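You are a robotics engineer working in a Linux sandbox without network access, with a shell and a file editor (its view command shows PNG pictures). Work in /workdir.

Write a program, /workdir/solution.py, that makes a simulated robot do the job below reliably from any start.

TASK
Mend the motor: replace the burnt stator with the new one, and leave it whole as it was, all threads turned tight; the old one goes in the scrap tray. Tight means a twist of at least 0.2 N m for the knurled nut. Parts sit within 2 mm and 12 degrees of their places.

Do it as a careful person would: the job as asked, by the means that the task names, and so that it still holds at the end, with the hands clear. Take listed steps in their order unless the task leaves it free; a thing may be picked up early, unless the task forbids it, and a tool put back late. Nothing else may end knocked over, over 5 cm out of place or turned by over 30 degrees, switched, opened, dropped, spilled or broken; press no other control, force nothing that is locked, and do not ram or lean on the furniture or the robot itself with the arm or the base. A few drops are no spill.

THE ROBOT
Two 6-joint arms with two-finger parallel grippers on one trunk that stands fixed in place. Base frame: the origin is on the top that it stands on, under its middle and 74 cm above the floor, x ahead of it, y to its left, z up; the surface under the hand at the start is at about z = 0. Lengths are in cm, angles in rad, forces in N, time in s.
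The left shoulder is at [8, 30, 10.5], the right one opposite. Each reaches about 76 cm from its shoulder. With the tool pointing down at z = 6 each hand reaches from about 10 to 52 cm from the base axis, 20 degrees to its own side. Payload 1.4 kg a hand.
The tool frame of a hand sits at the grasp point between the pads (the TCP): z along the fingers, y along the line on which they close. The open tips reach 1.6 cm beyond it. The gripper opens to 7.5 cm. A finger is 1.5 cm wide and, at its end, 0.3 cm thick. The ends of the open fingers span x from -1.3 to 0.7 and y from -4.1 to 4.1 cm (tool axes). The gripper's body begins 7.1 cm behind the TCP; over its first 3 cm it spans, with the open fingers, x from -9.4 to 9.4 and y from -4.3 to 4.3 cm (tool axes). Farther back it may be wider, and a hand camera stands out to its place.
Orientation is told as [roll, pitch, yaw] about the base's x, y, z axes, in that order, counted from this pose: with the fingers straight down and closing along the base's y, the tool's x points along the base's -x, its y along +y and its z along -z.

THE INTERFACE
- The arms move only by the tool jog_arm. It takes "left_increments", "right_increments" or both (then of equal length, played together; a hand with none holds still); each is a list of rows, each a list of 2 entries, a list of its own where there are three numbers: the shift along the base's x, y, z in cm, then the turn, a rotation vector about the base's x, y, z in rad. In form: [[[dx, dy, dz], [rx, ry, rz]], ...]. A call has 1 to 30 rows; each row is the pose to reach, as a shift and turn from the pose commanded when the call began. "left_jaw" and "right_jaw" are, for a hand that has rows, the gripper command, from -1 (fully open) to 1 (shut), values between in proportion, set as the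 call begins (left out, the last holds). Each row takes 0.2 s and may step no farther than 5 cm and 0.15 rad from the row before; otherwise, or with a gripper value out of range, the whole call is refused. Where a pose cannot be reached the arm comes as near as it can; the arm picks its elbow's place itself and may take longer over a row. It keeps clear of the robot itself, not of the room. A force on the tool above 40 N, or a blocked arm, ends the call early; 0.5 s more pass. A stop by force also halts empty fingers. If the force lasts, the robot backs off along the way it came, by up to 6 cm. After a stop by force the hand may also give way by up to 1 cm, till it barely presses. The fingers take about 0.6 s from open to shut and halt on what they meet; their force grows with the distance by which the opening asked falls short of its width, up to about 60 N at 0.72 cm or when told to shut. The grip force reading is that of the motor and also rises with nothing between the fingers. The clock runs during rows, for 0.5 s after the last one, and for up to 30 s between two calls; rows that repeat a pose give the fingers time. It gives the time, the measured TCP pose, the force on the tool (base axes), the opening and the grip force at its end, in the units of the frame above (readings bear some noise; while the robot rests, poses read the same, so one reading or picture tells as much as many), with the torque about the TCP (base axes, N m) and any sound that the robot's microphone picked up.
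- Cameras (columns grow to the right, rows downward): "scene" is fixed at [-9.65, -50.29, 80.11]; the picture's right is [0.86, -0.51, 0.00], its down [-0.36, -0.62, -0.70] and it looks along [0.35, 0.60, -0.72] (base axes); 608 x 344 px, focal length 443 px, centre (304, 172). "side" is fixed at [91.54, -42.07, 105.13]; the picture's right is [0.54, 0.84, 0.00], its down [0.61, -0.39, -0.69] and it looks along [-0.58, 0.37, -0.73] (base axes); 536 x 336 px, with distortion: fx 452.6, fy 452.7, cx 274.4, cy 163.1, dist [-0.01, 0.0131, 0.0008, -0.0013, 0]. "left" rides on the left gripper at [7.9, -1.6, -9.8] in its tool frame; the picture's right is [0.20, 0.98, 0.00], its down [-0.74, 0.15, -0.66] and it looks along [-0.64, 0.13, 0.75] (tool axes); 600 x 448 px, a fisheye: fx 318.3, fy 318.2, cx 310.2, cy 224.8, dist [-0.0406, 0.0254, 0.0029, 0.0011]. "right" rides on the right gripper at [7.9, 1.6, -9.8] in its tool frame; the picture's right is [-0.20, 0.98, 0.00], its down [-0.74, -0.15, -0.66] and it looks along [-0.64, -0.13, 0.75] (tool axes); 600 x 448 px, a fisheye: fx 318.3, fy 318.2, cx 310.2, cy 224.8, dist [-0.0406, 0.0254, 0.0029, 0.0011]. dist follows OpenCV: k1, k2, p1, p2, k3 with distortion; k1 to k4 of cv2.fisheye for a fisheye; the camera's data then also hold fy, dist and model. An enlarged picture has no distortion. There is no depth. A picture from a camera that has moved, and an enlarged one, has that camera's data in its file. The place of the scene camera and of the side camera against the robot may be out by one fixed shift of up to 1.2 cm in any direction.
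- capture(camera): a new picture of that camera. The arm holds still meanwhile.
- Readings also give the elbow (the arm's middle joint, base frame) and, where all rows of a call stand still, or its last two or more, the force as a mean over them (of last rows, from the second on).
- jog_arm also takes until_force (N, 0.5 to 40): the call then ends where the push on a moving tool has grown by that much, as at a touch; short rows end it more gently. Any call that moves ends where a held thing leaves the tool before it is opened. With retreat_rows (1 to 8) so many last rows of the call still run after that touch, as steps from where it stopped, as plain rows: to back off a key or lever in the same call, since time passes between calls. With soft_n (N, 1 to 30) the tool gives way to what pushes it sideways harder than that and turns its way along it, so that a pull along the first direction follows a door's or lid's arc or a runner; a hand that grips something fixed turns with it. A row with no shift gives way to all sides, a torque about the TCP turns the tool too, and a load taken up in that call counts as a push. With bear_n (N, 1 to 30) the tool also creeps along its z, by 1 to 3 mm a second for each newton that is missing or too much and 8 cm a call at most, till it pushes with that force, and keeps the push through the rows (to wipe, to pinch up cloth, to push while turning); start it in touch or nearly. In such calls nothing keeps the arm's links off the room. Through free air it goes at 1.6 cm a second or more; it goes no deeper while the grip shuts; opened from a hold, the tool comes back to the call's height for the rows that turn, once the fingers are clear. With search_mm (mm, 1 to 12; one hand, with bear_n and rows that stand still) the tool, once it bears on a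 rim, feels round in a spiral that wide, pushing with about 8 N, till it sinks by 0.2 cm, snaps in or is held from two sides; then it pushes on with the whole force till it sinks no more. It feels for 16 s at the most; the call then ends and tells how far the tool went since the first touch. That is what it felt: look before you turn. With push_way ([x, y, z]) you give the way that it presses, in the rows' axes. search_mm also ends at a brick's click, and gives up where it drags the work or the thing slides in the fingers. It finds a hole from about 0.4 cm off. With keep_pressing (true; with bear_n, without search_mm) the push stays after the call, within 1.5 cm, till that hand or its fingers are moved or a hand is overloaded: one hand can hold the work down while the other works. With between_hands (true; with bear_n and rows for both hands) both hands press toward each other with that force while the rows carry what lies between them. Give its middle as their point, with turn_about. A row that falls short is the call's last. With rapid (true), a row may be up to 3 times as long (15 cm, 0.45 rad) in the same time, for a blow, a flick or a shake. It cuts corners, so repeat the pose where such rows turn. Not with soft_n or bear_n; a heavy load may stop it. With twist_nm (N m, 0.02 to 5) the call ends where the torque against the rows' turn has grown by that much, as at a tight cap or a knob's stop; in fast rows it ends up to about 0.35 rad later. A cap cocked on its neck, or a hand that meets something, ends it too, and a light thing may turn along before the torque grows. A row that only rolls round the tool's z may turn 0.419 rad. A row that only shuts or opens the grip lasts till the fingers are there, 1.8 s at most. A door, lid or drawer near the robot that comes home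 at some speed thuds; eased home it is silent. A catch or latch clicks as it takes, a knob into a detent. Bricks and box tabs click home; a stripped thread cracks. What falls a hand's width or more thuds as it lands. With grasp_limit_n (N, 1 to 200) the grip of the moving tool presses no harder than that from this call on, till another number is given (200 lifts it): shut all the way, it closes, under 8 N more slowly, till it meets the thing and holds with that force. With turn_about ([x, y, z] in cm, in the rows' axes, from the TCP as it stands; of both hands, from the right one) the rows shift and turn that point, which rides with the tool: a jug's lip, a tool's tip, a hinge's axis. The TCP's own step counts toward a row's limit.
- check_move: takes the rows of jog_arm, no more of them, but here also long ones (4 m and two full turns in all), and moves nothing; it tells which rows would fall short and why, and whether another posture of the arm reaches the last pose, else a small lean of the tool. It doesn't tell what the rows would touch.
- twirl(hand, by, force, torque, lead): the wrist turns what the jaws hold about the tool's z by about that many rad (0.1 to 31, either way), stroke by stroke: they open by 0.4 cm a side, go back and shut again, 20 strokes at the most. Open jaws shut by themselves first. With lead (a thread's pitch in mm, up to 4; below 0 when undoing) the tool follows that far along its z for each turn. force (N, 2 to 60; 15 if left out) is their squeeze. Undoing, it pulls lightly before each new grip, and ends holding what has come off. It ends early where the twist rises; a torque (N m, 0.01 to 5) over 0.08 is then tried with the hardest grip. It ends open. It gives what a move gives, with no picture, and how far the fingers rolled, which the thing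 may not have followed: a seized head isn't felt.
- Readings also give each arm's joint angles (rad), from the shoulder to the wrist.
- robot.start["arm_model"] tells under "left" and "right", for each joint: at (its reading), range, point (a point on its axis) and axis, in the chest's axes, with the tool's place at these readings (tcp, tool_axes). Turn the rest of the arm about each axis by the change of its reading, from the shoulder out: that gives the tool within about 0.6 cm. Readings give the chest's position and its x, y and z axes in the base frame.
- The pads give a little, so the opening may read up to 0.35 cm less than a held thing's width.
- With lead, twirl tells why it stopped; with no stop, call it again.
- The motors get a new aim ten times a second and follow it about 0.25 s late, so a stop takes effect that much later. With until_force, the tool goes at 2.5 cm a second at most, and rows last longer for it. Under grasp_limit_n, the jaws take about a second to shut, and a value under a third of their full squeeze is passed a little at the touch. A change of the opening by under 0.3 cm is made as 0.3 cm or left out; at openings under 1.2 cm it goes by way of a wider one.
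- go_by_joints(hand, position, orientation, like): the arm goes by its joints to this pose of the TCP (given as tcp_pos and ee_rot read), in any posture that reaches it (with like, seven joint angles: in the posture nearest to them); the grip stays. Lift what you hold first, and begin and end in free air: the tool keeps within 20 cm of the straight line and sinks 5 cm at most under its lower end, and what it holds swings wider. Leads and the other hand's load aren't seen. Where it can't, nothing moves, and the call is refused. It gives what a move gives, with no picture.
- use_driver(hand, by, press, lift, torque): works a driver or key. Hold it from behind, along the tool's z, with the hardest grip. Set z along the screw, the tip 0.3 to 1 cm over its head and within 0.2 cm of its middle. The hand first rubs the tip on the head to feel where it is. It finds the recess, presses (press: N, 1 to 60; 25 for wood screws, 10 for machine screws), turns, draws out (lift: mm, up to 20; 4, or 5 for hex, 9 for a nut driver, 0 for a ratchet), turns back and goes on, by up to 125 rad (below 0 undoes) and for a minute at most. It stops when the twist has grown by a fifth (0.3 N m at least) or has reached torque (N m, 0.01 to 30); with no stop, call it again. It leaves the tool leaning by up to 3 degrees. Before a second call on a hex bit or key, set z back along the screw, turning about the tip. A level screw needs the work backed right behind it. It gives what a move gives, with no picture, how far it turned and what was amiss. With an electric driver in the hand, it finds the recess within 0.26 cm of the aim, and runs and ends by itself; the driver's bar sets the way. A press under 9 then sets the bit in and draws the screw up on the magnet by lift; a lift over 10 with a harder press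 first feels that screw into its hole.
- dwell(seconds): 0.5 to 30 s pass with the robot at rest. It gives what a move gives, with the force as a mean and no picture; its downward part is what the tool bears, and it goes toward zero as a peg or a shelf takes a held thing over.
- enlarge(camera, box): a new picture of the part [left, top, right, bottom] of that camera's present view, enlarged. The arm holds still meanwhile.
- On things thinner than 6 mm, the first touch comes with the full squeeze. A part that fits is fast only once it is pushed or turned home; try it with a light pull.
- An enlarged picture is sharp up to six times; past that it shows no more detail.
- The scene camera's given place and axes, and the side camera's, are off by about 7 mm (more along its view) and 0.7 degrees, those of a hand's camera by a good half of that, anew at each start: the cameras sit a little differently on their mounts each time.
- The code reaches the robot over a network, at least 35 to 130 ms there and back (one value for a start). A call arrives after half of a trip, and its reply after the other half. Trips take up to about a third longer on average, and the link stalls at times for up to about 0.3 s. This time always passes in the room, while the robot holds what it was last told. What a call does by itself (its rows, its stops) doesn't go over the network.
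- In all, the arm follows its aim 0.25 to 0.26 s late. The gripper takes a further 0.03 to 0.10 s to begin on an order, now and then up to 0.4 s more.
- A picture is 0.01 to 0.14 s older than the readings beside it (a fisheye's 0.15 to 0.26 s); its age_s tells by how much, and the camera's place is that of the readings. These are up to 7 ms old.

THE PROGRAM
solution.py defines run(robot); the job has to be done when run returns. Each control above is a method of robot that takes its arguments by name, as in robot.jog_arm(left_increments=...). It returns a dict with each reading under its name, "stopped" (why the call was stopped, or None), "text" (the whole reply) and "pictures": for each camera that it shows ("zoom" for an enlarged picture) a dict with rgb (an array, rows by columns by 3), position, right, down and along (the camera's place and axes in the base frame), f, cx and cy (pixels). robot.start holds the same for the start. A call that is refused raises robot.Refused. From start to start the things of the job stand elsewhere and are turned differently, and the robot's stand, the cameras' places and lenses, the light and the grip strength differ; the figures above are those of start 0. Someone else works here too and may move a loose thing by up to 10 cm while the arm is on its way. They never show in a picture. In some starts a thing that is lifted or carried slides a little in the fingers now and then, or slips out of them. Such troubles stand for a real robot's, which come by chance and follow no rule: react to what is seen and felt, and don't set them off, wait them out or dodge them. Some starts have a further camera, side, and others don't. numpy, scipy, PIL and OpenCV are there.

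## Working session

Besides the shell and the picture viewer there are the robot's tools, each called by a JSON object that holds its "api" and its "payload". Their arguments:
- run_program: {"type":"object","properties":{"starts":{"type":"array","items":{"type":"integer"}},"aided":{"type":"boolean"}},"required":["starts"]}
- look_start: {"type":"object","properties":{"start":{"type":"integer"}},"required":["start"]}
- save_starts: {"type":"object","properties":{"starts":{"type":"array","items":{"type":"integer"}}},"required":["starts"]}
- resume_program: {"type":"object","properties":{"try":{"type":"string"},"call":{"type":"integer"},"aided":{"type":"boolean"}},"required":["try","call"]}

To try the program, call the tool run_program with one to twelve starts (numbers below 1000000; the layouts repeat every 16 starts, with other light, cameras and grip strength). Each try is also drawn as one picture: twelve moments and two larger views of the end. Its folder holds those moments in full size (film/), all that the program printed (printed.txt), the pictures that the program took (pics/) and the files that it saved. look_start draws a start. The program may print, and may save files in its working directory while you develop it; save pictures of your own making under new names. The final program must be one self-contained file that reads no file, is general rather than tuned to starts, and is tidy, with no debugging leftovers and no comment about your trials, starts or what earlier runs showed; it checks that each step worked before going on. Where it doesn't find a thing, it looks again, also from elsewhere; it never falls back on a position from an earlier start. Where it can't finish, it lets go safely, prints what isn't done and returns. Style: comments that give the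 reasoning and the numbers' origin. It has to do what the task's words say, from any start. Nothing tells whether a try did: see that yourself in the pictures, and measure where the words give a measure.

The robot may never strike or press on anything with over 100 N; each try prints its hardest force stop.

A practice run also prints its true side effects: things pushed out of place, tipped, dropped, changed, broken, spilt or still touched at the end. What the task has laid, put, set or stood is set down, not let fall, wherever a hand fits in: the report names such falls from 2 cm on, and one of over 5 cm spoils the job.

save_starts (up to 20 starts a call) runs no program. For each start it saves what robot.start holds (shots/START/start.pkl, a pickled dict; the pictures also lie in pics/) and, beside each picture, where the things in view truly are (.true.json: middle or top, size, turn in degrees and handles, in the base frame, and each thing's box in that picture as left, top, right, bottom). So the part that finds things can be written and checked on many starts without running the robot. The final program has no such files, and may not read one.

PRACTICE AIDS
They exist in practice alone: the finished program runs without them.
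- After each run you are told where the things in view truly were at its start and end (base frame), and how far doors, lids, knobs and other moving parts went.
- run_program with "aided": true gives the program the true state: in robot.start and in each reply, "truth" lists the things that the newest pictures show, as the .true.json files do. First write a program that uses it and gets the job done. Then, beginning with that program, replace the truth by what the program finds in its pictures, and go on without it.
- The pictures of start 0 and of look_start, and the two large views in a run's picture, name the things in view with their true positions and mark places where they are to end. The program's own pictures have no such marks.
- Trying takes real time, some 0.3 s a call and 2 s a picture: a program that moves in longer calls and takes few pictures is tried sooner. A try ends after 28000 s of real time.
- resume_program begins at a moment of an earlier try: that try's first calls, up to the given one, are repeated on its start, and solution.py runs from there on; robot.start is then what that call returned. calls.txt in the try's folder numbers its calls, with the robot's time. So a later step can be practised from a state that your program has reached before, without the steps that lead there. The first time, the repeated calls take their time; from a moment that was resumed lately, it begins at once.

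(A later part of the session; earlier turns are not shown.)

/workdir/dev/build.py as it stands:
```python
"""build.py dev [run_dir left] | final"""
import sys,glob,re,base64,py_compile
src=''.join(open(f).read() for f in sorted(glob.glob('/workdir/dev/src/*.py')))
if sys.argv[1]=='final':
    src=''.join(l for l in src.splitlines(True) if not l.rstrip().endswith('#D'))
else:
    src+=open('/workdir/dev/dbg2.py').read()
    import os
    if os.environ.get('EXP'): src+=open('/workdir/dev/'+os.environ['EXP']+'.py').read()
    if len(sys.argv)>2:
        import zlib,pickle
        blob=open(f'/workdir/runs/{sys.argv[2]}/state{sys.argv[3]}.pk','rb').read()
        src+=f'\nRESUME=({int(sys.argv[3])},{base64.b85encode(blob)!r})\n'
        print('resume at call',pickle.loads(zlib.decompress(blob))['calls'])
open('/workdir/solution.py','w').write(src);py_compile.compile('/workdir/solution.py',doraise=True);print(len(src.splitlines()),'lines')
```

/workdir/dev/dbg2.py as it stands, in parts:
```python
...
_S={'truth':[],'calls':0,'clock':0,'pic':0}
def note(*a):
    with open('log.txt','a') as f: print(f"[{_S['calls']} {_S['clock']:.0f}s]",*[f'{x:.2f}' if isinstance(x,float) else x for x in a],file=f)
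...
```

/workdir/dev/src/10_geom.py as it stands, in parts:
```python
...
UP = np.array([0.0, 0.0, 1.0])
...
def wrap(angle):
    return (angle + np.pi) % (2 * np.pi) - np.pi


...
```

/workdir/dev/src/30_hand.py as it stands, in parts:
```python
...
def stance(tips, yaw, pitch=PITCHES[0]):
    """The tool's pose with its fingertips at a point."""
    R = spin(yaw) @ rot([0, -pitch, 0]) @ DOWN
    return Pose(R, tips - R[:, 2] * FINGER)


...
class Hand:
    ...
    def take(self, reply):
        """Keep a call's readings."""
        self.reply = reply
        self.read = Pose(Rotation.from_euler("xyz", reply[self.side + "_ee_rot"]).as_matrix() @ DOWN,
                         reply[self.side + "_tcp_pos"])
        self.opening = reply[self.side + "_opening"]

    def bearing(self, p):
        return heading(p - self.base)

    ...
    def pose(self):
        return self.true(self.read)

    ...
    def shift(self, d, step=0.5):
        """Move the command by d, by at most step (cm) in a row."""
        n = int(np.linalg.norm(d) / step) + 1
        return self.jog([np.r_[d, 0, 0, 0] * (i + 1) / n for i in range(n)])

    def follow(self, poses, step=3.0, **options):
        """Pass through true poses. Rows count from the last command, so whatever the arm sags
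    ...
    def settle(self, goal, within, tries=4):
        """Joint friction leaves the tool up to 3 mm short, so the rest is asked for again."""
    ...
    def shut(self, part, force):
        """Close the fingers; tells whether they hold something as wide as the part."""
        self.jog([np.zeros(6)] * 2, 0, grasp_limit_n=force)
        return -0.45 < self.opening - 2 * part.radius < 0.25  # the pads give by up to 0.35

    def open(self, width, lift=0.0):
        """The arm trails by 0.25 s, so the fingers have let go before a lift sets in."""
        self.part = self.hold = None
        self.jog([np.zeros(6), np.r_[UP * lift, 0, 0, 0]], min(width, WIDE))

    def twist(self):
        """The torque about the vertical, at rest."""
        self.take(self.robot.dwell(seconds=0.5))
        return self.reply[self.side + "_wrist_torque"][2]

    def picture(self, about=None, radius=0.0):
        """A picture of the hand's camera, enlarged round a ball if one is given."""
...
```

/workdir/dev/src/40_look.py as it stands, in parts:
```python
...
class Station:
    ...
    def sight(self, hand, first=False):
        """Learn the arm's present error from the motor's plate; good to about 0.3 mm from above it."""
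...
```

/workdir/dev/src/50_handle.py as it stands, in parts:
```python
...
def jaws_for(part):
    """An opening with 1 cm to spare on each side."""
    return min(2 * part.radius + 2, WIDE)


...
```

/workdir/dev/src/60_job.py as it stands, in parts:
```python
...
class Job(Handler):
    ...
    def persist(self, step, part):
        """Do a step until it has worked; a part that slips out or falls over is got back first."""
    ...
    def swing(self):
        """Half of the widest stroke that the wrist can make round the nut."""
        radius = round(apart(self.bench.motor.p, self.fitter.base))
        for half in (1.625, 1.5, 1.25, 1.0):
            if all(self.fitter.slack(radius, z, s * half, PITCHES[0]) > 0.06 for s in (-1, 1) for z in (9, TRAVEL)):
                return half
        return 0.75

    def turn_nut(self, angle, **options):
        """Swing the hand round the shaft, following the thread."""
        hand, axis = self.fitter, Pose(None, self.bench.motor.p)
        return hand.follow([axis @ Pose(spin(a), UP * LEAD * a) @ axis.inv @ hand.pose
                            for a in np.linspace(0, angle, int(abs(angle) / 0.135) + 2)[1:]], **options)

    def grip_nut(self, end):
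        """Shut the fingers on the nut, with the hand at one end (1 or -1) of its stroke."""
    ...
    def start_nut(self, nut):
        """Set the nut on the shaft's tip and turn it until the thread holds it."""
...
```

{"api": "resume_program", "payload": {"try": "026_start248", "call": 783, "aided": true}}

```text
start 248: the program ran to its end; ended at 1244 s after 362 calls; force stops 0; side effects: none; picture: runs/028_start248/film.png
truly, at the start (base frame, cm): new stator middle [21.4, -9.5, 1.1], turned 140.0 degrees; purple rotor bell middle [26.0, 8.0, 6.1], turned -90.0 degrees; red collar middle [26.0, 8.0, 8.7], turned -90.0 degrees; knurled nut middle [26.0, 8.0, 9.8], turned -90.0 degrees; mend scrap top [37.5, -23.7, 0.4], turned -110.0 degrees; scrap tray middle [37.5, -23.7, 1.1], turned -110.0 degrees; leaflet middle [49.3, 13.6, 13.3], turned -97.0 degrees
truly, at the end (base frame, cm): new stator middle [26.0, 8.0, 5.4], turned -90.0 degrees; brass spacer middle [26.0, 8.0, 7.0], turned -92.0 degrees; purple rotor bell middle [26.0, 8.0, 6.2], turned -90.0 degrees; red collar middle [26.0, 8.0, 8.7], turned -95.0 degrees; knurled nut middle [26.0, 8.0, 9.8], turned 94.0 degrees; burnt stator middle [37.2, -23.8, 1.5], turned 151.0 degrees; mend scrap top [37.5, -23.7, 0.4], turned -110.0 degrees; scrap tray middle [37.5, -23.7, 1.1], turned -110.0 degrees; leaflet middle [49.3, 13.6, 13.3], turned -97.0 degrees
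```

```bash
cd /workdir/runs; for d in 028*; do echo $d; cat $d/printed.txt; grep -h -E "PROFILE|STRAIN|heard|Error" $d/log.txt | sed 's/^\[[^]]*\] PROFILE//' | cut -c1-200; done
```

```text
028_start248
 undo bell-89 coll-94 nut87
   -0.19 -0.34 -0.31 -0.40 hand-87 bell-87 coll-92 nut92 [1.6, 0.0, -0.4] [0.03, -0.1] 2.55
   -0.24 -0.23 -0.22 -0.16 hand-76 bell-86 coll-90 nut103 [2.4, 0.4, 0.8] [0.1, 0.19] 2.55
   -0.15 -0.14 -0.12 -0.12 hand-67 bell-86 coll-89 nut112 [-1.7, 2.2, 0.5] [-0.14, 0.02] 2.55
   -0.13 -0.14 -0.10 -0.05 hand-57 bell-85 coll-89 nut121 [0.1, -0.3, 1.0] [-0.01, 0.12] 2.55
   -0.07  0.00 -0.07 -0.11 hand-48 bell-85 coll-89 nut131 [0.7, -0.5, -0.3] [0.06, 0.06] 2.55
   -0.05 -0.08 -0.09 -0.08 hand-39 bell-85 coll-89 nut140 [0.7, 0.7, -0.4] [-0.07, 0.09] 2.55
 tighten bell-85 coll-89 nut141
    0.03  0.06  0.05  0.07 hand38 bell-85 coll-89 nut132 [0.0, 0.5, -0.2] [-0.27, -0.1] 2.60
    0.09  0.06  0.09  0.10 hand30 bell-85 coll-89 nut123 [0.3, -0.6, -0.3] [-0.06, -0.02] 2.60
    0.05  0.07  0.08  0.12 hand21 bell-86 coll-89 nut114 [0.9, -1.4, 0.9] [0.29, 0.04] 2.60
    0.09  0.12  0.14  0.12 hand12 bell-86 coll-90 nut104 [1.2, -2.6, -0.1] [0.12, 0.02] 2.60
    0.17  0.17  0.19  0.29 hand4 bell-87 coll-91 nut96 [0.6, -2.9, 0.1] [0.21, -0.01] 2.60
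    0.30  0.35  0.36  0.41 hand-5 bell-89 coll-94 nut89 [-1.9, -1.1, -0.4] [0.43, -0.09] 2.60
    0.45  0.49  0.53  0.57 hand-13 bell-91 coll-97 nut82 [-1.4, -0.3, 0.5] [0.51, -0.08] 2.60
    0.64  0.60  0.59  0.53 hand-22 bell-93 coll-100 nut78 [0.0, -1.5, -0.3] [0.17, 0.07] 2.62
    0.52  0.52  0.44  0.42 hand-32 bell-94 coll-102 nut76 [-0.4, -1.4, 0.4] [0.28, -0.02] 2.62
    0.41  0.32  0.28  0.30 hand-42 bell-95 coll-103 nut75 [-0.5, -1.1, 0.0] [0.29, -0.08] 2.58
    0.32  0.41  0.52  0.61 hand-49 bell-96 coll-104 nut73 [-0.8, -2.0, -0.5] [0.22, -0.18] 2.58
    0.64  0.67  0.64  0.63 hand-58 bell-98 coll-107 nut70 [-1.8, 0.2, -0.6] [0.19, -0.33] 2.60
 tighten bell-98 coll-107 nut70
    0.27  0.21  0.27  0.36 hand40 bell-99 coll-108 nut70 [0.1, -0.9, 0.4] [-0.03, 0.01] 2.58
    0.44  0.57  0.57  0.62 hand33 bell-100 coll-110 nut67 [-0.9, -0.3, 0.8] [0.14, -0.13] 2.60
    0.67  0.63  0.57  0.52 hand23 bell-102 coll-112 nut65 [0.0, 0.4, 0.0] [-0.32, -0.3] 2.62
    0.51  0.48  0.40  0.37 hand13 bell-103 coll-113 nut64 [-2.5, 2.2, -0.7] [-0.28, -0.21] 2.62
    0.29  0.24  0.26  0.31 hand4 bell-103 coll-113 nut64 [-0.9, 1.6, -0.3] [0.06, -0.02] 2.58
    0.48  0.56  0.58  0.65 hand-3 bell-104 coll-115 nut62 [-2.5, 1.2, -0.6] [0.12, -0.15] 2.60
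    0.67  0.63  0.65  0.57 hand-13 bell-106 coll-117 nut59 [1.3, -0.4, 1.2] [-0.18, 0.01] 2.62
    0.55  0.49  0.42  0.34 hand-24 bell-106 coll-118 nut59 [0.6, 1.3, 0.7] [-0.28, 0.1] 2.62
 undo bell-106 coll-118 nut59
   -0.20 -0.41 -0.46 -0.40 hand-133 bell-105 coll-116 nut61 [0.5, -1.5, -0.7] [0.13, 0.26] 2.62
   -0.41 -0.34 -0.29 -0.19 hand-123 bell-104 coll-115 nut62 [-1.5, 1.9, 0.3] [-0.19, -0.08] 2.60
   -0.22 -0.31 -0.32 -0.38 hand-115 bell-103 coll-114 nut63 [0.7, 1.1, 0.4] [0.01, 0.27] 2.58
   -0.55 -0.53 -0.64 -0.59 hand-107 bell-101 coll-111 nut66 [1.0, 0.1, -0.9] [0.08, 0.32] 2.60
   -0.61 -0.53 -0.52 -0.50 hand-97 bell-99 coll-108 nut70 [-0.3, 1.6, 0.0] [0.17, 0.45] 2.62
   -0.46 -0.41 -0.36 -0.32 hand-87 bell-97 coll-106 nut72 [0.5, 1.1, 0.0] [0.04, 0.34] 2.62
   -0.25 -0.17 -0.20 -0.28 hand-78 bell-97 coll-105 nut73 [-1.8, 2.8, -0.6] [0.06, 0.04] 2.58
   -0.32 -0.50 -0.50 -0.60 hand-70 bell-95 coll-103 nut76 [-0.7, 1.6, 0.4] [0.18, 0.11] 2.58
   -0.56 -0.62 -0.62 -0.55 hand-61 bell-92 coll-99 nut83 [0.1, 1.1, -0.7] [-0.06, 0.3] 2.60
   -0.51 -0.46 -0.34 -0.31 hand-50 bell-90 coll-95 nut94 [0.0, 0.0, -0.1] [-0.08, 0.17] 2.60
```

```bash
cd /workdir/dev; cat > exp_twist3.py <<'E'

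_old=dev_steps
def yaws():
    return ' '.join(f"{t['name'].split()[-1][:4]}{t['yaw']:.0f}"+(f"z{t['centre'][2]}" if 'nut' in t['name'] else '') for t in _S['truth'] if t['name'].split()[-1] in('nut','collar','bell') and 'yaw' in t)
def profile(job,tag,sign,n,end,every=4):
    hand=job.fitter
    job.grip_nut(end);hand.shut(job.nut,60);note('PROFILE',tag,yaws())
    for k in range(n//every):
        tw=[]
        for _ in range(every):
            job.turn_nut(0.04*sign);tw.append(hand.twist())
        r=hand.reply;hand.picture()
        note('PROFILE  ',' '.join(f'{t:5.2f}' for t in tw),f'hand{np.degrees(hand.pose.yaw):.0f}',yaws(),r['left_force'],r['left_wrist_torque'][:2],hand.opening)
    hand.open(jaws_for(job.nut))
def dev_steps(job,steps):
    _old(job,steps)
    def go():
        nut=job.nut;job.start_nut(nut);nut.seat=8.3
        for k in range(30):
            job.grip_nut(1);note('PROFILE stroke',nut.place.p[2],yaws())
            stopped=job.turn_nut(-2*job.swing(),twist_nm=0.15)
            job.fitter.open(jaws_for(nut))
            if stopped: break
        profile(job,'tighten',-1,48,1)
        profile(job,'undo',1,48,-1)
    return [('twist',go)]
E
EXP=exp_twist3 python3 build.py dev 026_start248 3
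```

```text
resume at call 576
1973 lines
```

{"api": "resume_program", "payload": {"try": "026_start248", "call": 576, "aided": true}}

```text
start 248: the program ran to its end; ended at 1087 s after 363 calls; force stops 0; side effects: none; picture: runs/029_start248/film.png
truly, at the start (base frame, cm): new stator middle [21.4, -9.5, 1.1], turned 140.0 degrees; purple rotor bell middle [26.0, 8.0, 6.1], turned -90.0 degrees; red collar middle [26.0, 8.0, 8.7], turned -90.0 degrees; knurled nut middle [26.0, 8.0, 9.8], turned -90.0 degrees; mend scrap top [37.5, -23.7, 0.4], turned -110.0 degrees; scrap tray middle [37.5, -23.7, 1.1], turned -110.0 degrees; leaflet middle [49.3, 13.6, 13.3], turned -97.0 degrees
truly, at the end (base frame, cm): new stator middle [26.0, 8.0, 5.4], turned -90.0 degrees; brass spacer middle [26.0, 8.0, 7.0], turned -90.0 degrees; purple rotor bell middle [26.0, 8.0, 6.2], turned -86.0 degrees; red collar middle [30.0, 30.1, 0.5], turned -30.0 degrees; knurled nut middle [26.0, 8.0, 9.9], turned 176.0 degrees; burnt stator middle [37.2, -23.8, 1.5], turned 151.0 degrees; mend scrap top [37.5, -23.7, 0.4], turned -110.0 degrees; scrap tray middle [37.5, -23.7, 1.1], turned -110.0 degrees; leaflet middle [49.3, 13.6, 13.3], turned -97.0 degrees
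```

```bash
cd /workdir/runs; for d in 029*; do echo $d; cat $d/printed.txt; grep -h -E "PROFILE|STRAIN|heard|Error" $d/log.txt | sed 's/^\[[^]]*\] PROFILE//' | cut -c1-200; done
```

```text
029_start248
 stroke 9.88 bell-86 coll-30 nut154z10.5
 stroke 9.80 bell-86 coll-30 nut-30z10.4
 stroke 9.78 bell-86 coll-30 nut144z10.4
 stroke 9.67 bell-86 coll-30 nut-43z10.3
 stroke 9.62 bell-86 coll-30 nut132z10.2
 stroke 9.56 bell-86 coll-30 nut-51z10.2
 stroke 9.50 bell-86 coll-30 nut123z10.1
 stroke 9.43 bell-86 coll-30 nut-62z10.0
 stroke 9.40 bell-86 coll-30 nut113z10.0
 stroke 9.32 bell-86 coll-30 nut-75z9.9
 stroke 9.25 bell-86 coll-30 nut101z9.8
 tighten bell-86 coll-30 nut79z9.8
    0.25  0.25  0.28  0.29 hand40 bell-86 coll-30 nut72z9.8 [-0.8, -0.7, 1.1] [-0.13, -0.22] 2.58
    0.30  0.31  0.31  0.58 hand32 bell-86 coll-30 nut65z9.8 [-1.4, -0.3, 0.3] [0.06, -0.18] 2.58
    0.69  0.77  0.70  0.65 hand24 bell-86 coll-30 nut65z9.8 [-0.5, 1.3, 0.4] [-0.12, -0.12] 2.62
    0.56  0.48  0.42  0.31 hand13 bell-86 coll-30 nut65z9.8 [-1.2, 1.8, 0.6] [-0.24, -0.24] 2.62
    0.27  0.23  0.31  0.42 hand4 bell-86 coll-30 nut65z9.8 [-0.4, -0.3, 1.4] [0.07, 0.06] 2.55
    0.62  0.67  0.76  0.73 hand-3 bell-86 coll-30 nut65z9.8 [0.2, 0.7, 1.2] [0.18, 0.09] 2.58
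    0.72  0.63  0.50  0.26 hand-15 bell-86 coll-30 nut65z9.8 [1.8, 0.3, 1.6] [-0.08, 0.12] 2.52
    0.29  0.38  0.45  0.50 hand-23 bell-86 coll-30 nut65z9.8 [1.2, 0.6, 1.0] [-0.02, 0.12] 2.50
    0.09 -0.01  0.05  0.04 hand-31 bell-86 coll-30 nut65z9.8 [0.6, 0.2, -0.9] [-0.01, 0.04] 0.00
    0.06  0.06  0.03  0.02 hand-40 bell-86 coll-30 nut65z9.8 [0.2, -0.3, -1.5] [-0.02, -0.08] 0.00
    0.09  0.02  0.04  0.05 hand-49 bell-86 coll-30 nut65z9.8 [-0.5, 0.8, -0.6] [0.0, -0.1] 0.00
    0.02  0.05  0.04  0.01 hand-59 bell-86 coll-30 nut65z9.8 [2.5, -1.8, -0.1] [0.02, -0.03] 0.00
 undo bell-86 coll-30 nut65z9.8
   -0.29 -0.33 -0.34 -0.36 hand-133 bell-86 coll-30 nut72z9.8 [-1.3, 1.9, 0.7] [-0.13, -0.12] 2.60
   -0.29 -0.27 -0.26 -0.24 hand-123 bell-86 coll-30 nut82z9.8 [-1.2, 2.2, -0.1] [-0.04, -0.02] 2.60
   -0.16 -0.14 -0.12 -0.13 hand-113 bell-86 coll-30 nut93z9.8 [-0.1, 1.4, -0.7] [0.0, 0.16] 2.60
   -0.05 -0.06 -0.06 -0.09 hand-104 bell-86 coll-30 nut103z9.8 [0.6, 0.7, 0.0] [-0.04, 0.23] 2.58
   -0.07 -0.08 -0.09 -0.10 hand-95 bell-86 coll-30 nut112z9.9 [0.0, -0.1, 0.0] [-0.05, 0.08] 2.58
   -0.08 -0.10 -0.06 -0.09 hand-85 bell-86 coll-30 nut121z9.9 [0.4, 0.1, 0.1] [0.0, 0.09] 2.58
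   -0.09 -0.09 -0.08 -0.09 hand-76 bell-86 coll-30 nut131z9.9 [0.2, 1.1, 0.4] [-0.03, 0.15] 2.58
   -0.10 -0.11 -0.09 -0.08 hand-67 bell-86 coll-30 nut140z9.9 [1.8, -0.7, 1.5] [0.02, 0.13] 2.58
   -0.08 -0.10 -0.01 -0.07 hand-58 bell-86 coll-30 nut149z9.9 [2.1, 0.1, -0.4] [-0.04, 0.14] 2.58
   -0.11 -0.08 -0.06 -0.05 hand-49 bell-86 coll-30 nut158z9.9 [0.7, 0.9, 0.2] [-0.04, 0.01] 2.58
   -0.06 -0.11 -0.07 -0.12 hand-39 bell-86 coll-30 nut168z9.9 [2.0, 1.2, 1.3] [-0.16, 0.07] 2.58
   -0.06 -0.08 -0.07 -0.12 hand-30 bell-86 coll-30 nut177z9.9 [0.6, 1.5, 1.4] [-0.12, 0.11] 2.58
```

```bash
cd /workdir/dev; cat > exp_tw.py <<'E'

_old=dev_steps
def yaws():
    return ' '.join(f"{t['name'].split()[-1][:4]}{t['yaw']:.0f}"+(f"z{t['centre'][2]}" if 'nut' in t['name'] else '') for t in _S['truth'] if t['name'].split()[-1] in('nut','collar','bell') and 'yaw' in t)
def nutyaw():
    return [t['yaw'] for t in _S['truth'] if 'nut' in t['name']][0]
def profile(job,tag,sign,n,end,every=4,pull=0):
    hand=job.fitter
    job.grip_nut(end);hand.shut(job.nut,60)
    if pull: hand.shift(UP*pull,0.3)
    note('PROFILE',tag,yaws())
    for k in range(n//every):
        tw=[]
        for _ in range(every):
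            job.turn_nut(0.04*sign);tw.append(hand.twist())
        r=hand.reply;hand.picture()
        note('PROFILE  ',' '.join(f'{t:5.2f}' for t in tw),f'hand{np.degrees(hand.pose.yaw):.0f}',yaws(),r['left_force'],r['left_wrist_torque'][:2],hand.opening)
    if pull: hand.shift(-UP*pull,0.3)
    hand.open(jaws_for(job.nut))
def back_to(job,yaw):
    hand=job.fitter
    for _ in range(3):
        job.grip_nut(-0.7);hand.shut(job.nut,60);d=wrap(np.radians(yaw-nutyaw()))
        if d>0.06: job.turn_nut(d)
        hand.open(jaws_for(job.nut));hand.picture()
        if wrap(np.radians(yaw-nutyaw()))<0.1: return
E
cat exp_tw.py > exp_twist4.py; cat >> exp_twist4.py <<'E'
def dev_steps(job,steps):
    _old(job,steps)
    def go():
        hand=job.fitter;m=job.bench.motor
        back_to(job,120);profile(job,'pull 0.9',-1,32,1,pull=0.9)
        back_to(job,120);profile(job,'pull 0.4',-1,32,1,pull=0.4)
        back_to(job,120);job.grip_nut(1);hand.shut(job.nut,60);job.turn_nut(-1.2);t=hand.twist();hand.picture();note('PROFILE fast',t,yaws());hand.open(jaws_for(job.nut))
        back_to(job,150)
        goal=stance(m(UP*9.5),hand.bearing(m.p),0.0);hand.follow([goal]);job.sight(hand);hand.settle(goal,0.08)
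        for tq in 0.3,0.5:
            r=hand.robot.twirl(hand='left',by=3.0,force=40,torque=tq,lead=1.25);hand.take(r);hand.picture();note('PROFILE twirl',yaws(),r['text'][:420].replace('\n',' / '))
    return [('twist',go)]
E
EXP=exp_twist4 python3 build.py dev 026_start248 1
```

```text
resume at call 783
1985 lines
```

{"api": "resume_program", "payload": {"try": "026_start248", "call": 783, "aided": true}}

```text
start 248: the program ran to its end; ended at 1280 s after 282 calls; force stops 0; side effects: none; picture: runs/030_start248/film.png
truly, at the start (base frame, cm): new stator middle [21.4, -9.5, 1.1], turned 140.0 degrees; purple rotor bell middle [26.0, 8.0, 6.1], turned -90.0 degrees; red collar middle [26.0, 8.0, 8.7], turned -90.0 degrees; knurled nut middle [26.0, 8.0, 9.8], turned -90.0 degrees; mend scrap top [37.5, -23.7, 0.4], turned -110.0 degrees; scrap tray middle [37.5, -23.7, 1.1], turned -110.0 degrees; leaflet middle [49.3, 13.6, 13.3], turned -97.0 degrees
truly, at the end (base frame, cm): new stator middle [26.0, 8.0, 5.4], turned -92.0 degrees; brass spacer middle [26.0, 8.0, 7.0], turned -100.0 degrees; purple rotor bell middle [26.0, 8.0, 6.1], turned -107.0 degrees; red collar middle [26.0, 8.0, 8.7], turned -122.0 degrees; knurled nut middle [26.0, 8.0, 9.8], turned 88.0 degrees; burnt stator middle [37.2, -23.8, 1.5], turned 151.0 degrees; mend scrap top [37.5, -23.7, 0.4], turned -110.0 degrees; leaflet middle [49.3, 13.6, 13.3], turned -97.0 degrees; scrap tray middle [37.5, -23.7, 1.1], turned -110.0 degrees
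The hands are not clear: the left hand does not get to where it should: None.
```

```bash
cd /workdir/runs; for d in 030*; do echo $d; cat $d/printed.txt; grep -h -E "PROFILE|STRAIN|heard|Error" $d/log.txt | sed 's/^\[[^]]*\] PROFILE//' | cut -c1-460; done
```

```text
030_start248
The hands are not clear: the left hand does not get to where it should: None.
 pull 0.9 bell-89 coll-94 nut118z9.9
    0.04  0.11  0.09  0.15 hand39 bell-89 coll-94 nut111z9.8 [-2.4, 1.5, -7.7] [-0.28, -0.19] 2.62
    0.13  0.13  0.08  0.20 hand30 bell-89 coll-95 nut101z9.8 [-0.8, -1.8, -4.9] [-0.18, -0.19] 2.62
    0.21  0.27  0.27  0.33 hand22 bell-90 coll-97 nut93z9.8 [-3.3, 1.5, -8.3] [-0.11, -0.13] 2.62
    0.36  0.42  0.40  0.42 hand14 bell-92 coll-100 nut87z9.8 [-0.8, -0.3, -5.3] [-0.25, -0.16] 2.62
    0.43  0.37  0.38  0.34 hand4 bell-94 coll-102 nut85z9.8 [0.7, -1.5, -5.1] [0.0, -0.06] 2.62
    0.26  0.19  0.25  0.29 hand-6 bell-94 coll-102 nut84z9.8 [-0.7, -0.7, -6.5] [-0.12, -0.02] 2.58
    0.35  0.49  0.54  0.60 hand-13 bell-96 coll-105 nut81z9.8 [-0.6, 0.2, -6.5] [0.13, 0.06] 2.58
    0.58  0.61  0.63  0.59 hand-22 bell-98 coll-108 nut77z9.8 [-0.8, -1.0, -6.2] [0.27, -0.03] 2.62
 pull 0.4 bell-98 coll-108 nut119z9.9
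    0.09  0.12  0.11  0.10 hand39 bell-98 coll-108 nut111z9.8 [-0.5, -0.1, -2.2] [0.0, 0.08] 2.62
    0.13  0.15  0.15  0.18 hand30 bell-99 coll-109 nut102z9.8 [0.3, -1.2, -2.5] [0.15, 0.13] 2.62
    0.20  0.26  0.27  0.28 hand22 bell-100 coll-111 nut94z9.8 [-0.6, 0.3, -3.8] [0.11, 0.04] 2.62
    0.32  0.39  0.46  0.45 hand14 bell-101 coll-113 nut87z9.8 [-1.6, -0.5, -3.2] [0.4, 0.09] 2.62
    0.43  0.37  0.36  0.34 hand4 bell-103 coll-115 nut85z9.8 [0.9, -0.4, -2.1] [-0.09, -0.02] 2.62
    0.25  0.22  0.20  0.27 hand-5 bell-103 coll-116 nut84z9.8 [1.7, -1.2, -2.1] [0.24, 0.12] 2.58
    0.37  0.45  0.58  0.59 hand-12 bell-105 coll-119 nut81z9.8 [-1.2, 0.4, -4.0] [0.31, 0.02] 2.58
    0.60  0.66  0.64  0.62 hand-21 bell-108 coll-122 nut77z9.8 [-0.9, 0.7, -4.2] [0.06, 0.02] 2.60
 fast 0.44 bell-108 coll-123 nut75z9.8
 twirl bell-107 coll-122 nut88z9.8 clock: 1212.4 / left_tcp_pos: [26.43, 8.51, 10.74] / left_ee_rot: [-0.056, -0.03, -2.995] / left_force: [2.9, -2.0, 1.0] / left_wrist_torque: [-0.16, 0.03, 0.02] / left_opening: 2.65 / left_gripper_force: 34.6 / left_joint angles: [0.942, 0.065, 0.0, 1.824, 1.314, 1.571, -2.054] / left_elbow: [8.21, 26.98, 36.81] / right_tcp_pos: [21.61, -43.25, 17.6] / right_ee_rot: [0.021, -0.092, -0.711] / right_force: [-0.2, 0.7, -0.5
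 twirl bell-107 coll-122 nut88z9.8 clock: 1271.5 / left_tcp_pos: [26.2, 8.59, 9.2] / left_ee_rot: [-0.038, -0.026, -2.997] / left_force: [0.7, -1.4, 0.3] / left_mean force: [1.57, -1.24, 0.17] / left_wrist_torque: [-0.08, 0.0, -0.01] / left_opening: 7.47 / left_gripper_force: 0.1 / left_joint angles: [0.944, 0.049, 0.0, 1.904, 1.236, 1.566, -2.054] / left_elbow: [7.9, 27.3, 36.89] / right_tcp_pos: [21.61, -43.25, 17.6] / right_ee_rot: [0.021, -0.092, -0.71
```

```bash
cd /workdir/dev; cat exp_tw.py > exp_twist5.py; cat >> exp_twist5.py <<'E'
def run_down(job):
    nut=job.nut
    for k in range(30):
        job.grip_nut(1);note('PROFILE stroke',nut.place.p[2],yaws())
        stopped=job.turn_nut(-2*job.swing(),twist_nm=0.13)
        job.fitter.open(jaws_for(nut))
        if stopped and nut.place.p[2]<9.4: break
    job.fitter.picture();back_to(job,nutyaw()+45)
def dev_steps(job,steps):
    steps=_old(job,steps)
    def go():
        hand=job.fitter;m=job.bench.motor
        back_to(job,-30);profile(job,'undisturbed',-1,56,1)
        job.persist(job.unscrew,job.nut);job.start_nut(job.nut);run_down(job)
        profile(job,'nut put back',-1,48,1)
    return steps[:1]+[('twist',go)]
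E
EXP=exp_twist5 python3 build.py dev
```

```text
1987 lines
```

{"api": "run_program", "payload": {"starts": [248,250], "aided": true}}

```text
start 248: the program ran to its end; ended at 777 s after 591 calls; force stops 0; side effects: none; picture: runs/031_start248/film.png
truly, at the start (base frame, cm): new stator middle [21.4, -9.5, 1.1], turned 140.0 degrees; purple rotor bell middle [26.0, 8.0, 6.1], turned -90.0 degrees; red collar middle [26.0, 8.0, 8.7], turned -90.0 degrees; knurled nut middle [26.0, 8.0, 9.8], turned -90.0 degrees; mend scrap top [37.5, -23.7, 0.4], turned -110.0 degrees; scrap tray middle [37.5, -23.7, 1.1], turned -110.0 degrees; leaflet middle [49.3, 13.6, 13.3], turned -97.0 degrees
truly, at the end (base frame, cm): new stator middle [21.4, -9.5, 1.1], turned 140.0 degrees; brass spacer middle [26.0, 8.0, 7.0], turned -116.0 degrees; purple rotor bell middle [26.0, 8.0, 6.1], turned -127.0 degrees; red collar middle [26.0, 8.0, 8.7], turned -137.0 degrees; knurled nut middle [26.0, 8.0, 9.8], turned -95.0 degrees; burnt stator middle [26.0, 8.0, 5.4], turned -97.0 degrees; mend scrap top [37.5, -23.7, 0.4], turned -110.0 degrees; scrap tray middle [37.5, -23.7, 1.1], turned -110.0 degrees; leaflet middle [49.3, 13.6, 13.3], turned -97.0 degrees

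start 250: the program ran to its end; ended at 744 s after 576 calls; force stops 0; side effects: none; picture: runs/031_start250/film.png
truly, at the start (base frame, cm): new stator middle [23.1, -1.2, 1.1], turned -91.0 degrees; brass spacer middle [26.0, 13.0, 7.0], turned -90.0 degrees; purple rotor bell middle [26.0, 13.0, 6.1], turned -90.0 degrees; red collar middle [26.0, 13.0, 8.7], turned -90.0 degrees; knurled nut middle [26.0, 13.0, 9.8], turned -90.0 degrees; burnt stator middle [26.0, 13.0, 5.4], turned -90.0 degrees; mend scrap top [31.6, -22.5, 0.4], turned -98.0 degrees; scrap tray middle [31.6, -22.5, 1.1], turned -98.0 degrees; leaflet middle [46.6, 26.0, 13.3], turned -85.0 degrees
truly, at the end (base frame, cm): new stator middle [23.1, -1.2, 1.1], turned -91.0 degrees; brass spacer middle [26.0, 13.0, 7.0], turned -120.0 degrees; purple rotor bell middle [26.0, 13.0, 6.1], turned -131.0 degrees; red collar middle [26.0, 13.0, 8.7], turned -142.0 degrees; knurled nut middle [26.0, 13.0, 9.8], turned 4.0 degrees; burnt stator middle [26.0, 13.0, 5.4], turned -97.0 degrees; mend scrap top [31.6, -22.5, 0.4], turned -98.0 degrees; scrap tray middle [31.6, -22.5, 1.1], turned -98.0 degrees; leaflet middle [46.6, 26.0, 13.3], turned -85.0 degrees
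```

```bash
cd /workdir/runs; for d in 031*; do echo $d; cat $d/printed.txt; grep -h -E "PROFILE|STRAIN|heard|Error" $d/log.txt | grep -v stroke | sed 's/^\[[^]]*\] PROFILE//; s/hand[-0-9]* //; s/\[.*//' | cut -c1-460;  grep -h "PROFILE stroke" $d/log.txt | sed 's/.*nut//' | tr '\n' ' '; done
```

```text
031_start248
 undisturbed bell-90 coll-90 nut-31z9.9
    0.05  0.07  0.08  0.06 bell-90 coll-90 nut-39z9.9 
    0.10  0.08  0.08  0.09 bell-90 coll-90 nut-48z9.9 
    0.11  0.08  0.14  0.10 bell-90 coll-90 nut-59z9.8 
    0.10  0.12  0.09  0.13 bell-91 coll-91 nut-68z9.8 
    0.17  0.17  0.16  0.17 bell-92 coll-93 nut-76z9.8 
    0.19  0.24  0.21  0.20 bell-94 coll-96 nut-85z9.8 
    0.24  0.26  0.25  0.29 bell-97 coll-100 nut-94z9.8 
    0.26  0.26  0.27  0.28 bell-101 coll-104 nut-102z9.8 
    0.29  0.30  0.34  0.33 bell-105 coll-108 nut-111z9.8 
    0.40  0.38  0.41  0.42 bell-109 coll-114 nut-119z9.8 
    0.41  0.44  0.43  0.33 bell-114 coll-119 nut-125z9.8 
    0.38  0.38  0.32  0.31 bell-117 coll-122 nut-128z9.8 
    0.25  0.22  0.22  0.30 bell-118 coll-124 nut-129z9.8 
    0.40  0.40  0.47  0.47 bell-122 coll-128 nut-134z9.8 
 nut put back bell-110 coll-115 nut-20z9.9
    0.06  0.06  0.05  0.05 bell-110 coll-115 nut-29z9.9 
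    0.06  0.03  0.07  0.03 bell-111 coll-115 nut-37z9.9 
    0.04  0.13  0.06  0.12 bell-111 coll-116 nut-46z9.8 
    0.10  0.11  0.15  0.12 bell-111 coll-116 nut-54z9.8 
    0.14  0.14  0.17  0.21 bell-112 coll-118 nut-62z9.8 
    0.21  0.19  0.19  0.20 bell-114 coll-120 nut-67z9.8 
    0.20  0.27  0.27  0.31 bell-116 coll-123 nut-74z9.8 
    0.34  0.41  0.28  0.39 bell-119 coll-126 nut-81z9.8 
    0.49  0.52  0.50  0.60 bell-121 coll-130 nut-87z9.8 
    0.66  0.63  0.59  0.60 bell-124 coll-134 nut-92z9.8 
    0.57  0.53  0.52  0.44 bell-126 coll-137 nut-94z9.8 
    0.42  0.38  0.30  0.17 bell-127 coll-137 nut-95z9.8 
162z10.5 -21z10.5 155z10.4 -30z10.4 144z10.3 -42z10.2 133z10.2 -50z10.1 125z10.0 -61z10.0 113z9.9 031_start250
 undisturbed bell-90 coll-90 nut-31z9.9
    0.10  0.07  0.06  0.08 bell-90 coll-90 nut-40z9.9 
    0.07  0.08  0.07  0.14 bell-90 coll-90 nut-49z9.8 
    0.12  0.11  0.13  0.10 bell-90 coll-90 nut-58z9.8 
    0.14  0.15  0.11  0.14 bell-91 coll-92 nut-68z9.8 
    0.11  0.17  0.17  0.18 bell-93 coll-94 nut-77z9.8 
    0.21  0.21  0.19  0.17 bell-95 coll-96 nut-85z9.8 
    0.23  0.25  0.24  0.28 bell-97 coll-100 nut-94z9.8 
    0.28  0.35  0.29  0.29 bell-101 coll-104 nut-103z9.8 
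    0.29  0.33  0.34  0.34 bell-105 coll-109 nut-111z9.8 
    0.39  0.36  0.39  0.39 bell-109 coll-114 nut-117z9.8 
    0.29  0.34  0.35  0.32 bell-113 coll-118 nut-121z9.8 
    0.31  0.30  0.25  0.25 bell-114 coll-120 nut-123z9.8 
    0.19  0.22  0.30  0.29 bell-116 coll-121 nut-124z9.8 
    0.39  0.44  0.45  0.49 bell-119 coll-126 nut-129z9.8 
 nut put back bell-118 coll-124 nut75z9.9
    0.00  0.01  0.06  0.06 bell-118 coll-124 nut67z9.9 
    0.00  0.04  0.05  0.03 bell-118 coll-124 nut56z9.9 
    0.07  0.08  0.06  0.10 bell-118 coll-124 nut49z9.8 
    0.06  0.11  0.10  0.10 bell-119 coll-125 nut41z9.8 
    0.13  0.14  0.14  0.15 bell-120 coll-126 nut34z9.8 
    0.15  0.22  0.23  0.21 bell-121 coll-128 nut27z9.8 
    0.20  0.22  0.29  0.29 bell-123 coll-131 nut21z9.8 
    0.33  0.33  0.35  0.40 bell-125 coll-134 nut14z9.8 
    0.48  0.49  0.46  0.53 bell-128 coll-137 nut9z9.8 
    0.49  0.46  0.46  0.45 bell-130 coll-140 nut6z9.8 
    0.40  0.35  0.33  0.25 bell-131 coll-142 nut4z9.8 
    0.21  0.14  0.25  0.37 bell-131 coll-142 nut4z9.8 
106z10.5 -78z10.4 97z10.4 -88z10.3 86z10.2 -101z10.2 75z10.1 -110z10.0 65z10.0 -121z9.9 53z9.8 
```

```bash
cd /workdir/dev; cat exp_tw.py > exp_twist6.py; cat >> exp_twist6.py <<'E'
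def dev_steps(job,steps):
    steps=_old(job,steps)
    def go():
        hand=job.fitter;m=job.bench.motor
        for rnd in range(5):
            job.grip_nut(0.8);hand.shut(job.nut,60);note('PROFILE grip',yaws(),hand.opening);t=0
            for k in range(4):
                tw=[]
                for i in range(5):
                    s=t<0.55
                    if s: job.turn_nut(-0.04)
                    else: hand.take(hand.robot.dwell(seconds=1.0))
                    t=hand.twist();tw.append(f"{'+' if s else ' '}{t:.2f}")
                hand.picture();note('PROFILE  ',' '.join(tw),f'hand{np.degrees(hand.pose.yaw):.0f}',yaws(),hand.opening,round(_S['clock']))
            hand.open(jaws_for(job.nut))
        profile(job,'undo',1,32,-1)
    return [('twist',go)]
E
EXP=exp_twist6 python3 build.py dev 026_start248 1
```

```text
resume at call 783
1990 lines
```

{"api": "resume_program", "payload": {"try": "026_start248", "call": 783, "aided": true}}

```text
start 248: the program ran to its end; ended at 1253 s after 343 calls; force stops 0; side effects: none; picture: runs/032_start248/film.png
truly, at the start (base frame, cm): new stator middle [21.4, -9.5, 1.1], turned 140.0 degrees; purple rotor bell middle [26.0, 8.0, 6.1], turned -90.0 degrees; red collar middle [26.0, 8.0, 8.7], turned -90.0 degrees; knurled nut middle [26.0, 8.0, 9.8], turned -90.0 degrees; mend scrap top [37.5, -23.7, 0.4], turned -110.0 degrees; scrap tray middle [37.5, -23.7, 1.1], turned -110.0 degrees; leaflet middle [49.3, 13.6, 13.3], turned -97.0 degrees
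truly, at the end (base frame, cm): new stator middle [26.0, 8.0, 5.4], turned -92.0 degrees; brass spacer middle [26.0, 8.0, 7.0], turned -102.0 degrees; purple rotor bell middle [26.0, 8.0, 6.1], turned -106.0 degrees; red collar middle [26.0, 8.0, 8.7], turned -118.0 degrees; knurled nut middle [26.0, 8.0, 9.8], turned 62.0 degrees; burnt stator middle [37.2, -23.8, 1.5], turned 151.0 degrees; mend scrap top [37.5, -23.7, 0.4], turned -110.0 degrees; scrap tray middle [37.5, -23.7, 1.1], turned -110.0 degrees; leaflet middle [49.3, 13.6, 13.3], turned -97.0 degrees
```

```bash
cd /workdir/runs; for d in 032*; do echo $d; cat $d/printed.txt; grep -h -E "PROFILE|STRAIN|heard|Error" $d/log.txt | sed 's/^\[[^]]*\] PROFILE//; s/\[.*//; s/z9.8//' | cut -c1-460; done
```

```text
032_start248
 grip bell-89 coll-94 nut87 2.58
   +0.22 +0.37 +0.41 +0.50 +0.53 hand21 bell-91 coll-97 nut84 2.58 944
   +0.60  0.40 +0.55  0.44 +0.61 hand14 bell-93 coll-101 nut79 2.60 955
    0.46 +0.61  0.50 +0.58  0.47 hand9 bell-96 coll-104 nut75 2.60 966
   +0.63  0.47 +0.68  0.48 +0.61 hand3 bell-98 coll-108 nut71 2.62 977
 grip bell-98 coll-108 nut71 2.62
   +0.28 +0.48 +0.43 +0.41 +0.35 hand20 bell-99 coll-109 nut70 2.62 993
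   +0.32 +0.22 +0.24 +0.27 +0.40 hand9 bell-100 coll-109 nut70 2.55 1002
   +0.50 +0.61  0.48 +0.60  0.45 hand3 bell-102 coll-112 nut67 2.58 1013
   +0.64  0.54 +0.64  0.52 +0.60 hand-3 bell-104 coll-115 nut64 2.60 1024
 grip bell-104 coll-115 nut64 2.60
   +0.29 +0.59  0.49 +0.58  0.51 hand25 bell-105 coll-117 nut62 2.60 1044
   +0.59  0.49 +0.61  0.50 +0.54 hand18 bell-107 coll-119 nut60 2.62 1055
   +0.55  0.43 +0.50 +0.45 +0.41 hand9 bell-108 coll-120 nut58 2.62 1065
   +0.34 +0.27 +0.22 +0.31 +0.41 hand-3 bell-108 coll-120 nut58 2.55 1074
 grip bell-108 coll-120 nut58 2.58
   +0.27 +0.39 +0.48 +0.60  0.46 hand23 bell-109 coll-122 nut57 2.58 1092
   +0.60  0.49 +0.65  0.53 +0.66 hand17 bell-111 coll-124 nut55 2.60 1103
    0.51 +0.60  0.50 +0.61  0.50 hand12 bell-112 coll-126 nut52 2.62 1115
   +0.51 +0.52 +0.43 +0.38 +0.31 hand-0 bell-113 coll-126 nut52 2.62 1124
 grip bell-113 coll-126 nut52 2.60
   +0.17 +0.19 +0.31 +0.36 +0.46 hand20 bell-113 coll-127 nut52 2.55 1141
   +0.52 +0.63  0.56  0.51 +0.64 hand15 bell-115 coll-129 nut50 2.60 1152
    0.55  0.51 +0.68  0.59  0.54 hand12 bell-116 coll-130 nut48 2.60 1164
   +0.66  0.56  0.52 +0.65  0.54 hand7 bell-117 coll-132 nut46 2.60 1176
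 undo bell-117 coll-132 nut46
   -0.18 -0.26 -0.32 -0.44 hand-133 bell-117 coll-131 nut47 
   -0.51 -0.59 -0.59 -0.65 hand-125 bell-115 coll-129 nut50 
   -0.61 -0.75 -0.55 -0.52 hand-116 bell-113 coll-126 nut53 
   -0.49 -0.45 -0.40 -0.35 hand-106 bell-111 coll-124 nut55 
   -0.32 -0.31 -0.13 -0.21 hand-96 bell-111 coll-124 nut56 
   -0.33 -0.35 -0.45 -0.49 hand-89 bell-109 coll-122 nut58 
   -0.57 -0.54 -0.51 -0.49 hand-79 bell-107 coll-119 nut61 
   -0.47 -0.44 -0.19 -0.18 hand-68 bell-106 coll-118 nut62 
```

```bash
cd /workdir/dev; cat exp_tw.py > exp_twist7.py; cat >> exp_twist7.py <<'E'
def dev_steps(job,steps):
    steps=_old(job,steps)
    def go():
        hand=job.fitter;m=job.bench.motor
        job.fitter.picture();y=nutyaw();back_to(job,y+25)
        job.grip_nut(0.9);hand.shut(job.nut,60);note('PROFILE grip',yaws(),hand.opening)
        for rnd in range(13):
            job.turn_nut(-0.08);tw=[hand.twist()]
            for s in 1,2,4,6,8:
                hand.take(hand.robot.dwell(seconds=s));tw.append(hand.twist())
            hand.picture();note('PROFILE  ',' '.join(f'{t:.2f}' for t in tw),f'hand{np.degrees(hand.pose.yaw):.0f}',yaws(),hand.opening)
        note('PROFILE',{k:v for k,v in hand.reply.items() if k.startswith('left') and ('torq' in k or 'force' in k)})
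    return [('twist',go)]
E
EXP=exp_twist7 python3 build.py dev 026_start248 1
```

```text
resume at call 783
1986 lines
```

{"api": "resume_program", "payload": {"try": "026_start248", "call": 783, "aided": true}}

```text
start 248: the program ran to its end; ended at 1364 s after 193 calls; force stops 0; side effects: none; picture: runs/033_start248/film.png
truly, at the start (base frame, cm): new stator middle [21.4, -9.5, 1.1], turned 140.0 degrees; purple rotor bell middle [26.0, 8.0, 6.1], turned -90.0 degrees; red collar middle [26.0, 8.0, 8.7], turned -90.0 degrees; knurled nut middle [26.0, 8.0, 9.8], turned -90.0 degrees; mend scrap top [37.5, -23.7, 0.4], turned -110.0 degrees; scrap tray middle [37.5, -23.7, 1.1], turned -110.0 degrees; leaflet middle [49.3, 13.6, 13.3], turned -97.0 degrees
truly, at the end (base frame, cm): new stator middle [26.0, 8.0, 5.4], turned -91.0 degrees; brass spacer middle [26.0, 8.0, 7.0], turned -96.0 degrees; purple rotor bell middle [26.0, 8.0, 6.1], turned -99.0 degrees; red collar middle [26.0, 8.0, 8.7], turned -110.0 degrees; knurled nut middle [26.0, 8.0, 9.8], turned 73.0 degrees; burnt stator middle [37.2, -23.8, 1.5], turned 151.0 degrees; mend scrap top [37.5, -23.7, 0.4], turned -110.0 degrees; scrap tray middle [37.5, -23.7, 1.1], turned -110.0 degrees; leaflet middle [49.3, 13.6, 13.3], turned -97.0 degrees
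```

```bash
cd /workdir/runs; for d in 033*; do echo $d; cat $d/printed.txt; grep -h -E "PROFILE|STRAIN|heard|Error" $d/log.txt | sed 's/^\[[^]]*\] PROFILE//; s/z9.8//' | cut -c1-260; done
```

```text
033_start248
 grip bell-89 coll-94 nut111 2.62
   0.10 0.11 0.09 0.12 0.07 0.11 hand34 bell-89 coll-94 nut107 2.62
   0.19 0.14 0.13 0.14 0.13 0.09 hand29 bell-89 coll-95 nut102 2.62
   0.19 0.16 0.14 0.14 0.12 0.11 hand25 bell-90 coll-95 nut98 2.62
   0.28 0.20 0.22 0.15 0.16 0.16 hand20 bell-90 coll-97 nut94 2.62
   0.36 0.27 0.20 0.17 0.15 0.15 hand16 bell-91 coll-98 nut90 2.62
   0.37 0.25 0.25 0.21 0.17 0.16 hand12 bell-93 coll-100 nut87 2.62
   0.36 0.27 0.24 0.20 0.20 0.18 hand7 bell-93 coll-101 nut86 2.62
   0.29 0.22 0.19 0.19 0.18 0.18 hand2 bell-94 coll-102 nut85 2.60
   0.18 0.19 0.12 0.15 0.07 0.01 hand-3 bell-95 coll-103 nut85 2.58
   0.29 0.26 0.20 0.17 0.18 0.15 hand-7 bell-95 coll-104 nut83 2.55
   0.37 0.26 0.23 0.19 0.18 0.16 hand-12 bell-96 coll-106 nut79 2.55
   0.47 0.38 0.33 0.28 0.27 0.23 hand-16 bell-98 coll-108 nut76 2.58
   0.59 0.44 0.38 0.35 0.28 0.28 hand-20 bell-99 coll-110 nut73 2.58
 {'left_force': [1.9, -1.0, 0.9], 'left_mean force': [0.59, -0.67, 0.56], 'left_wrist_torque': [-0.06, 0.03, 0.28], 'left_gripper_force': 54.1}
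```

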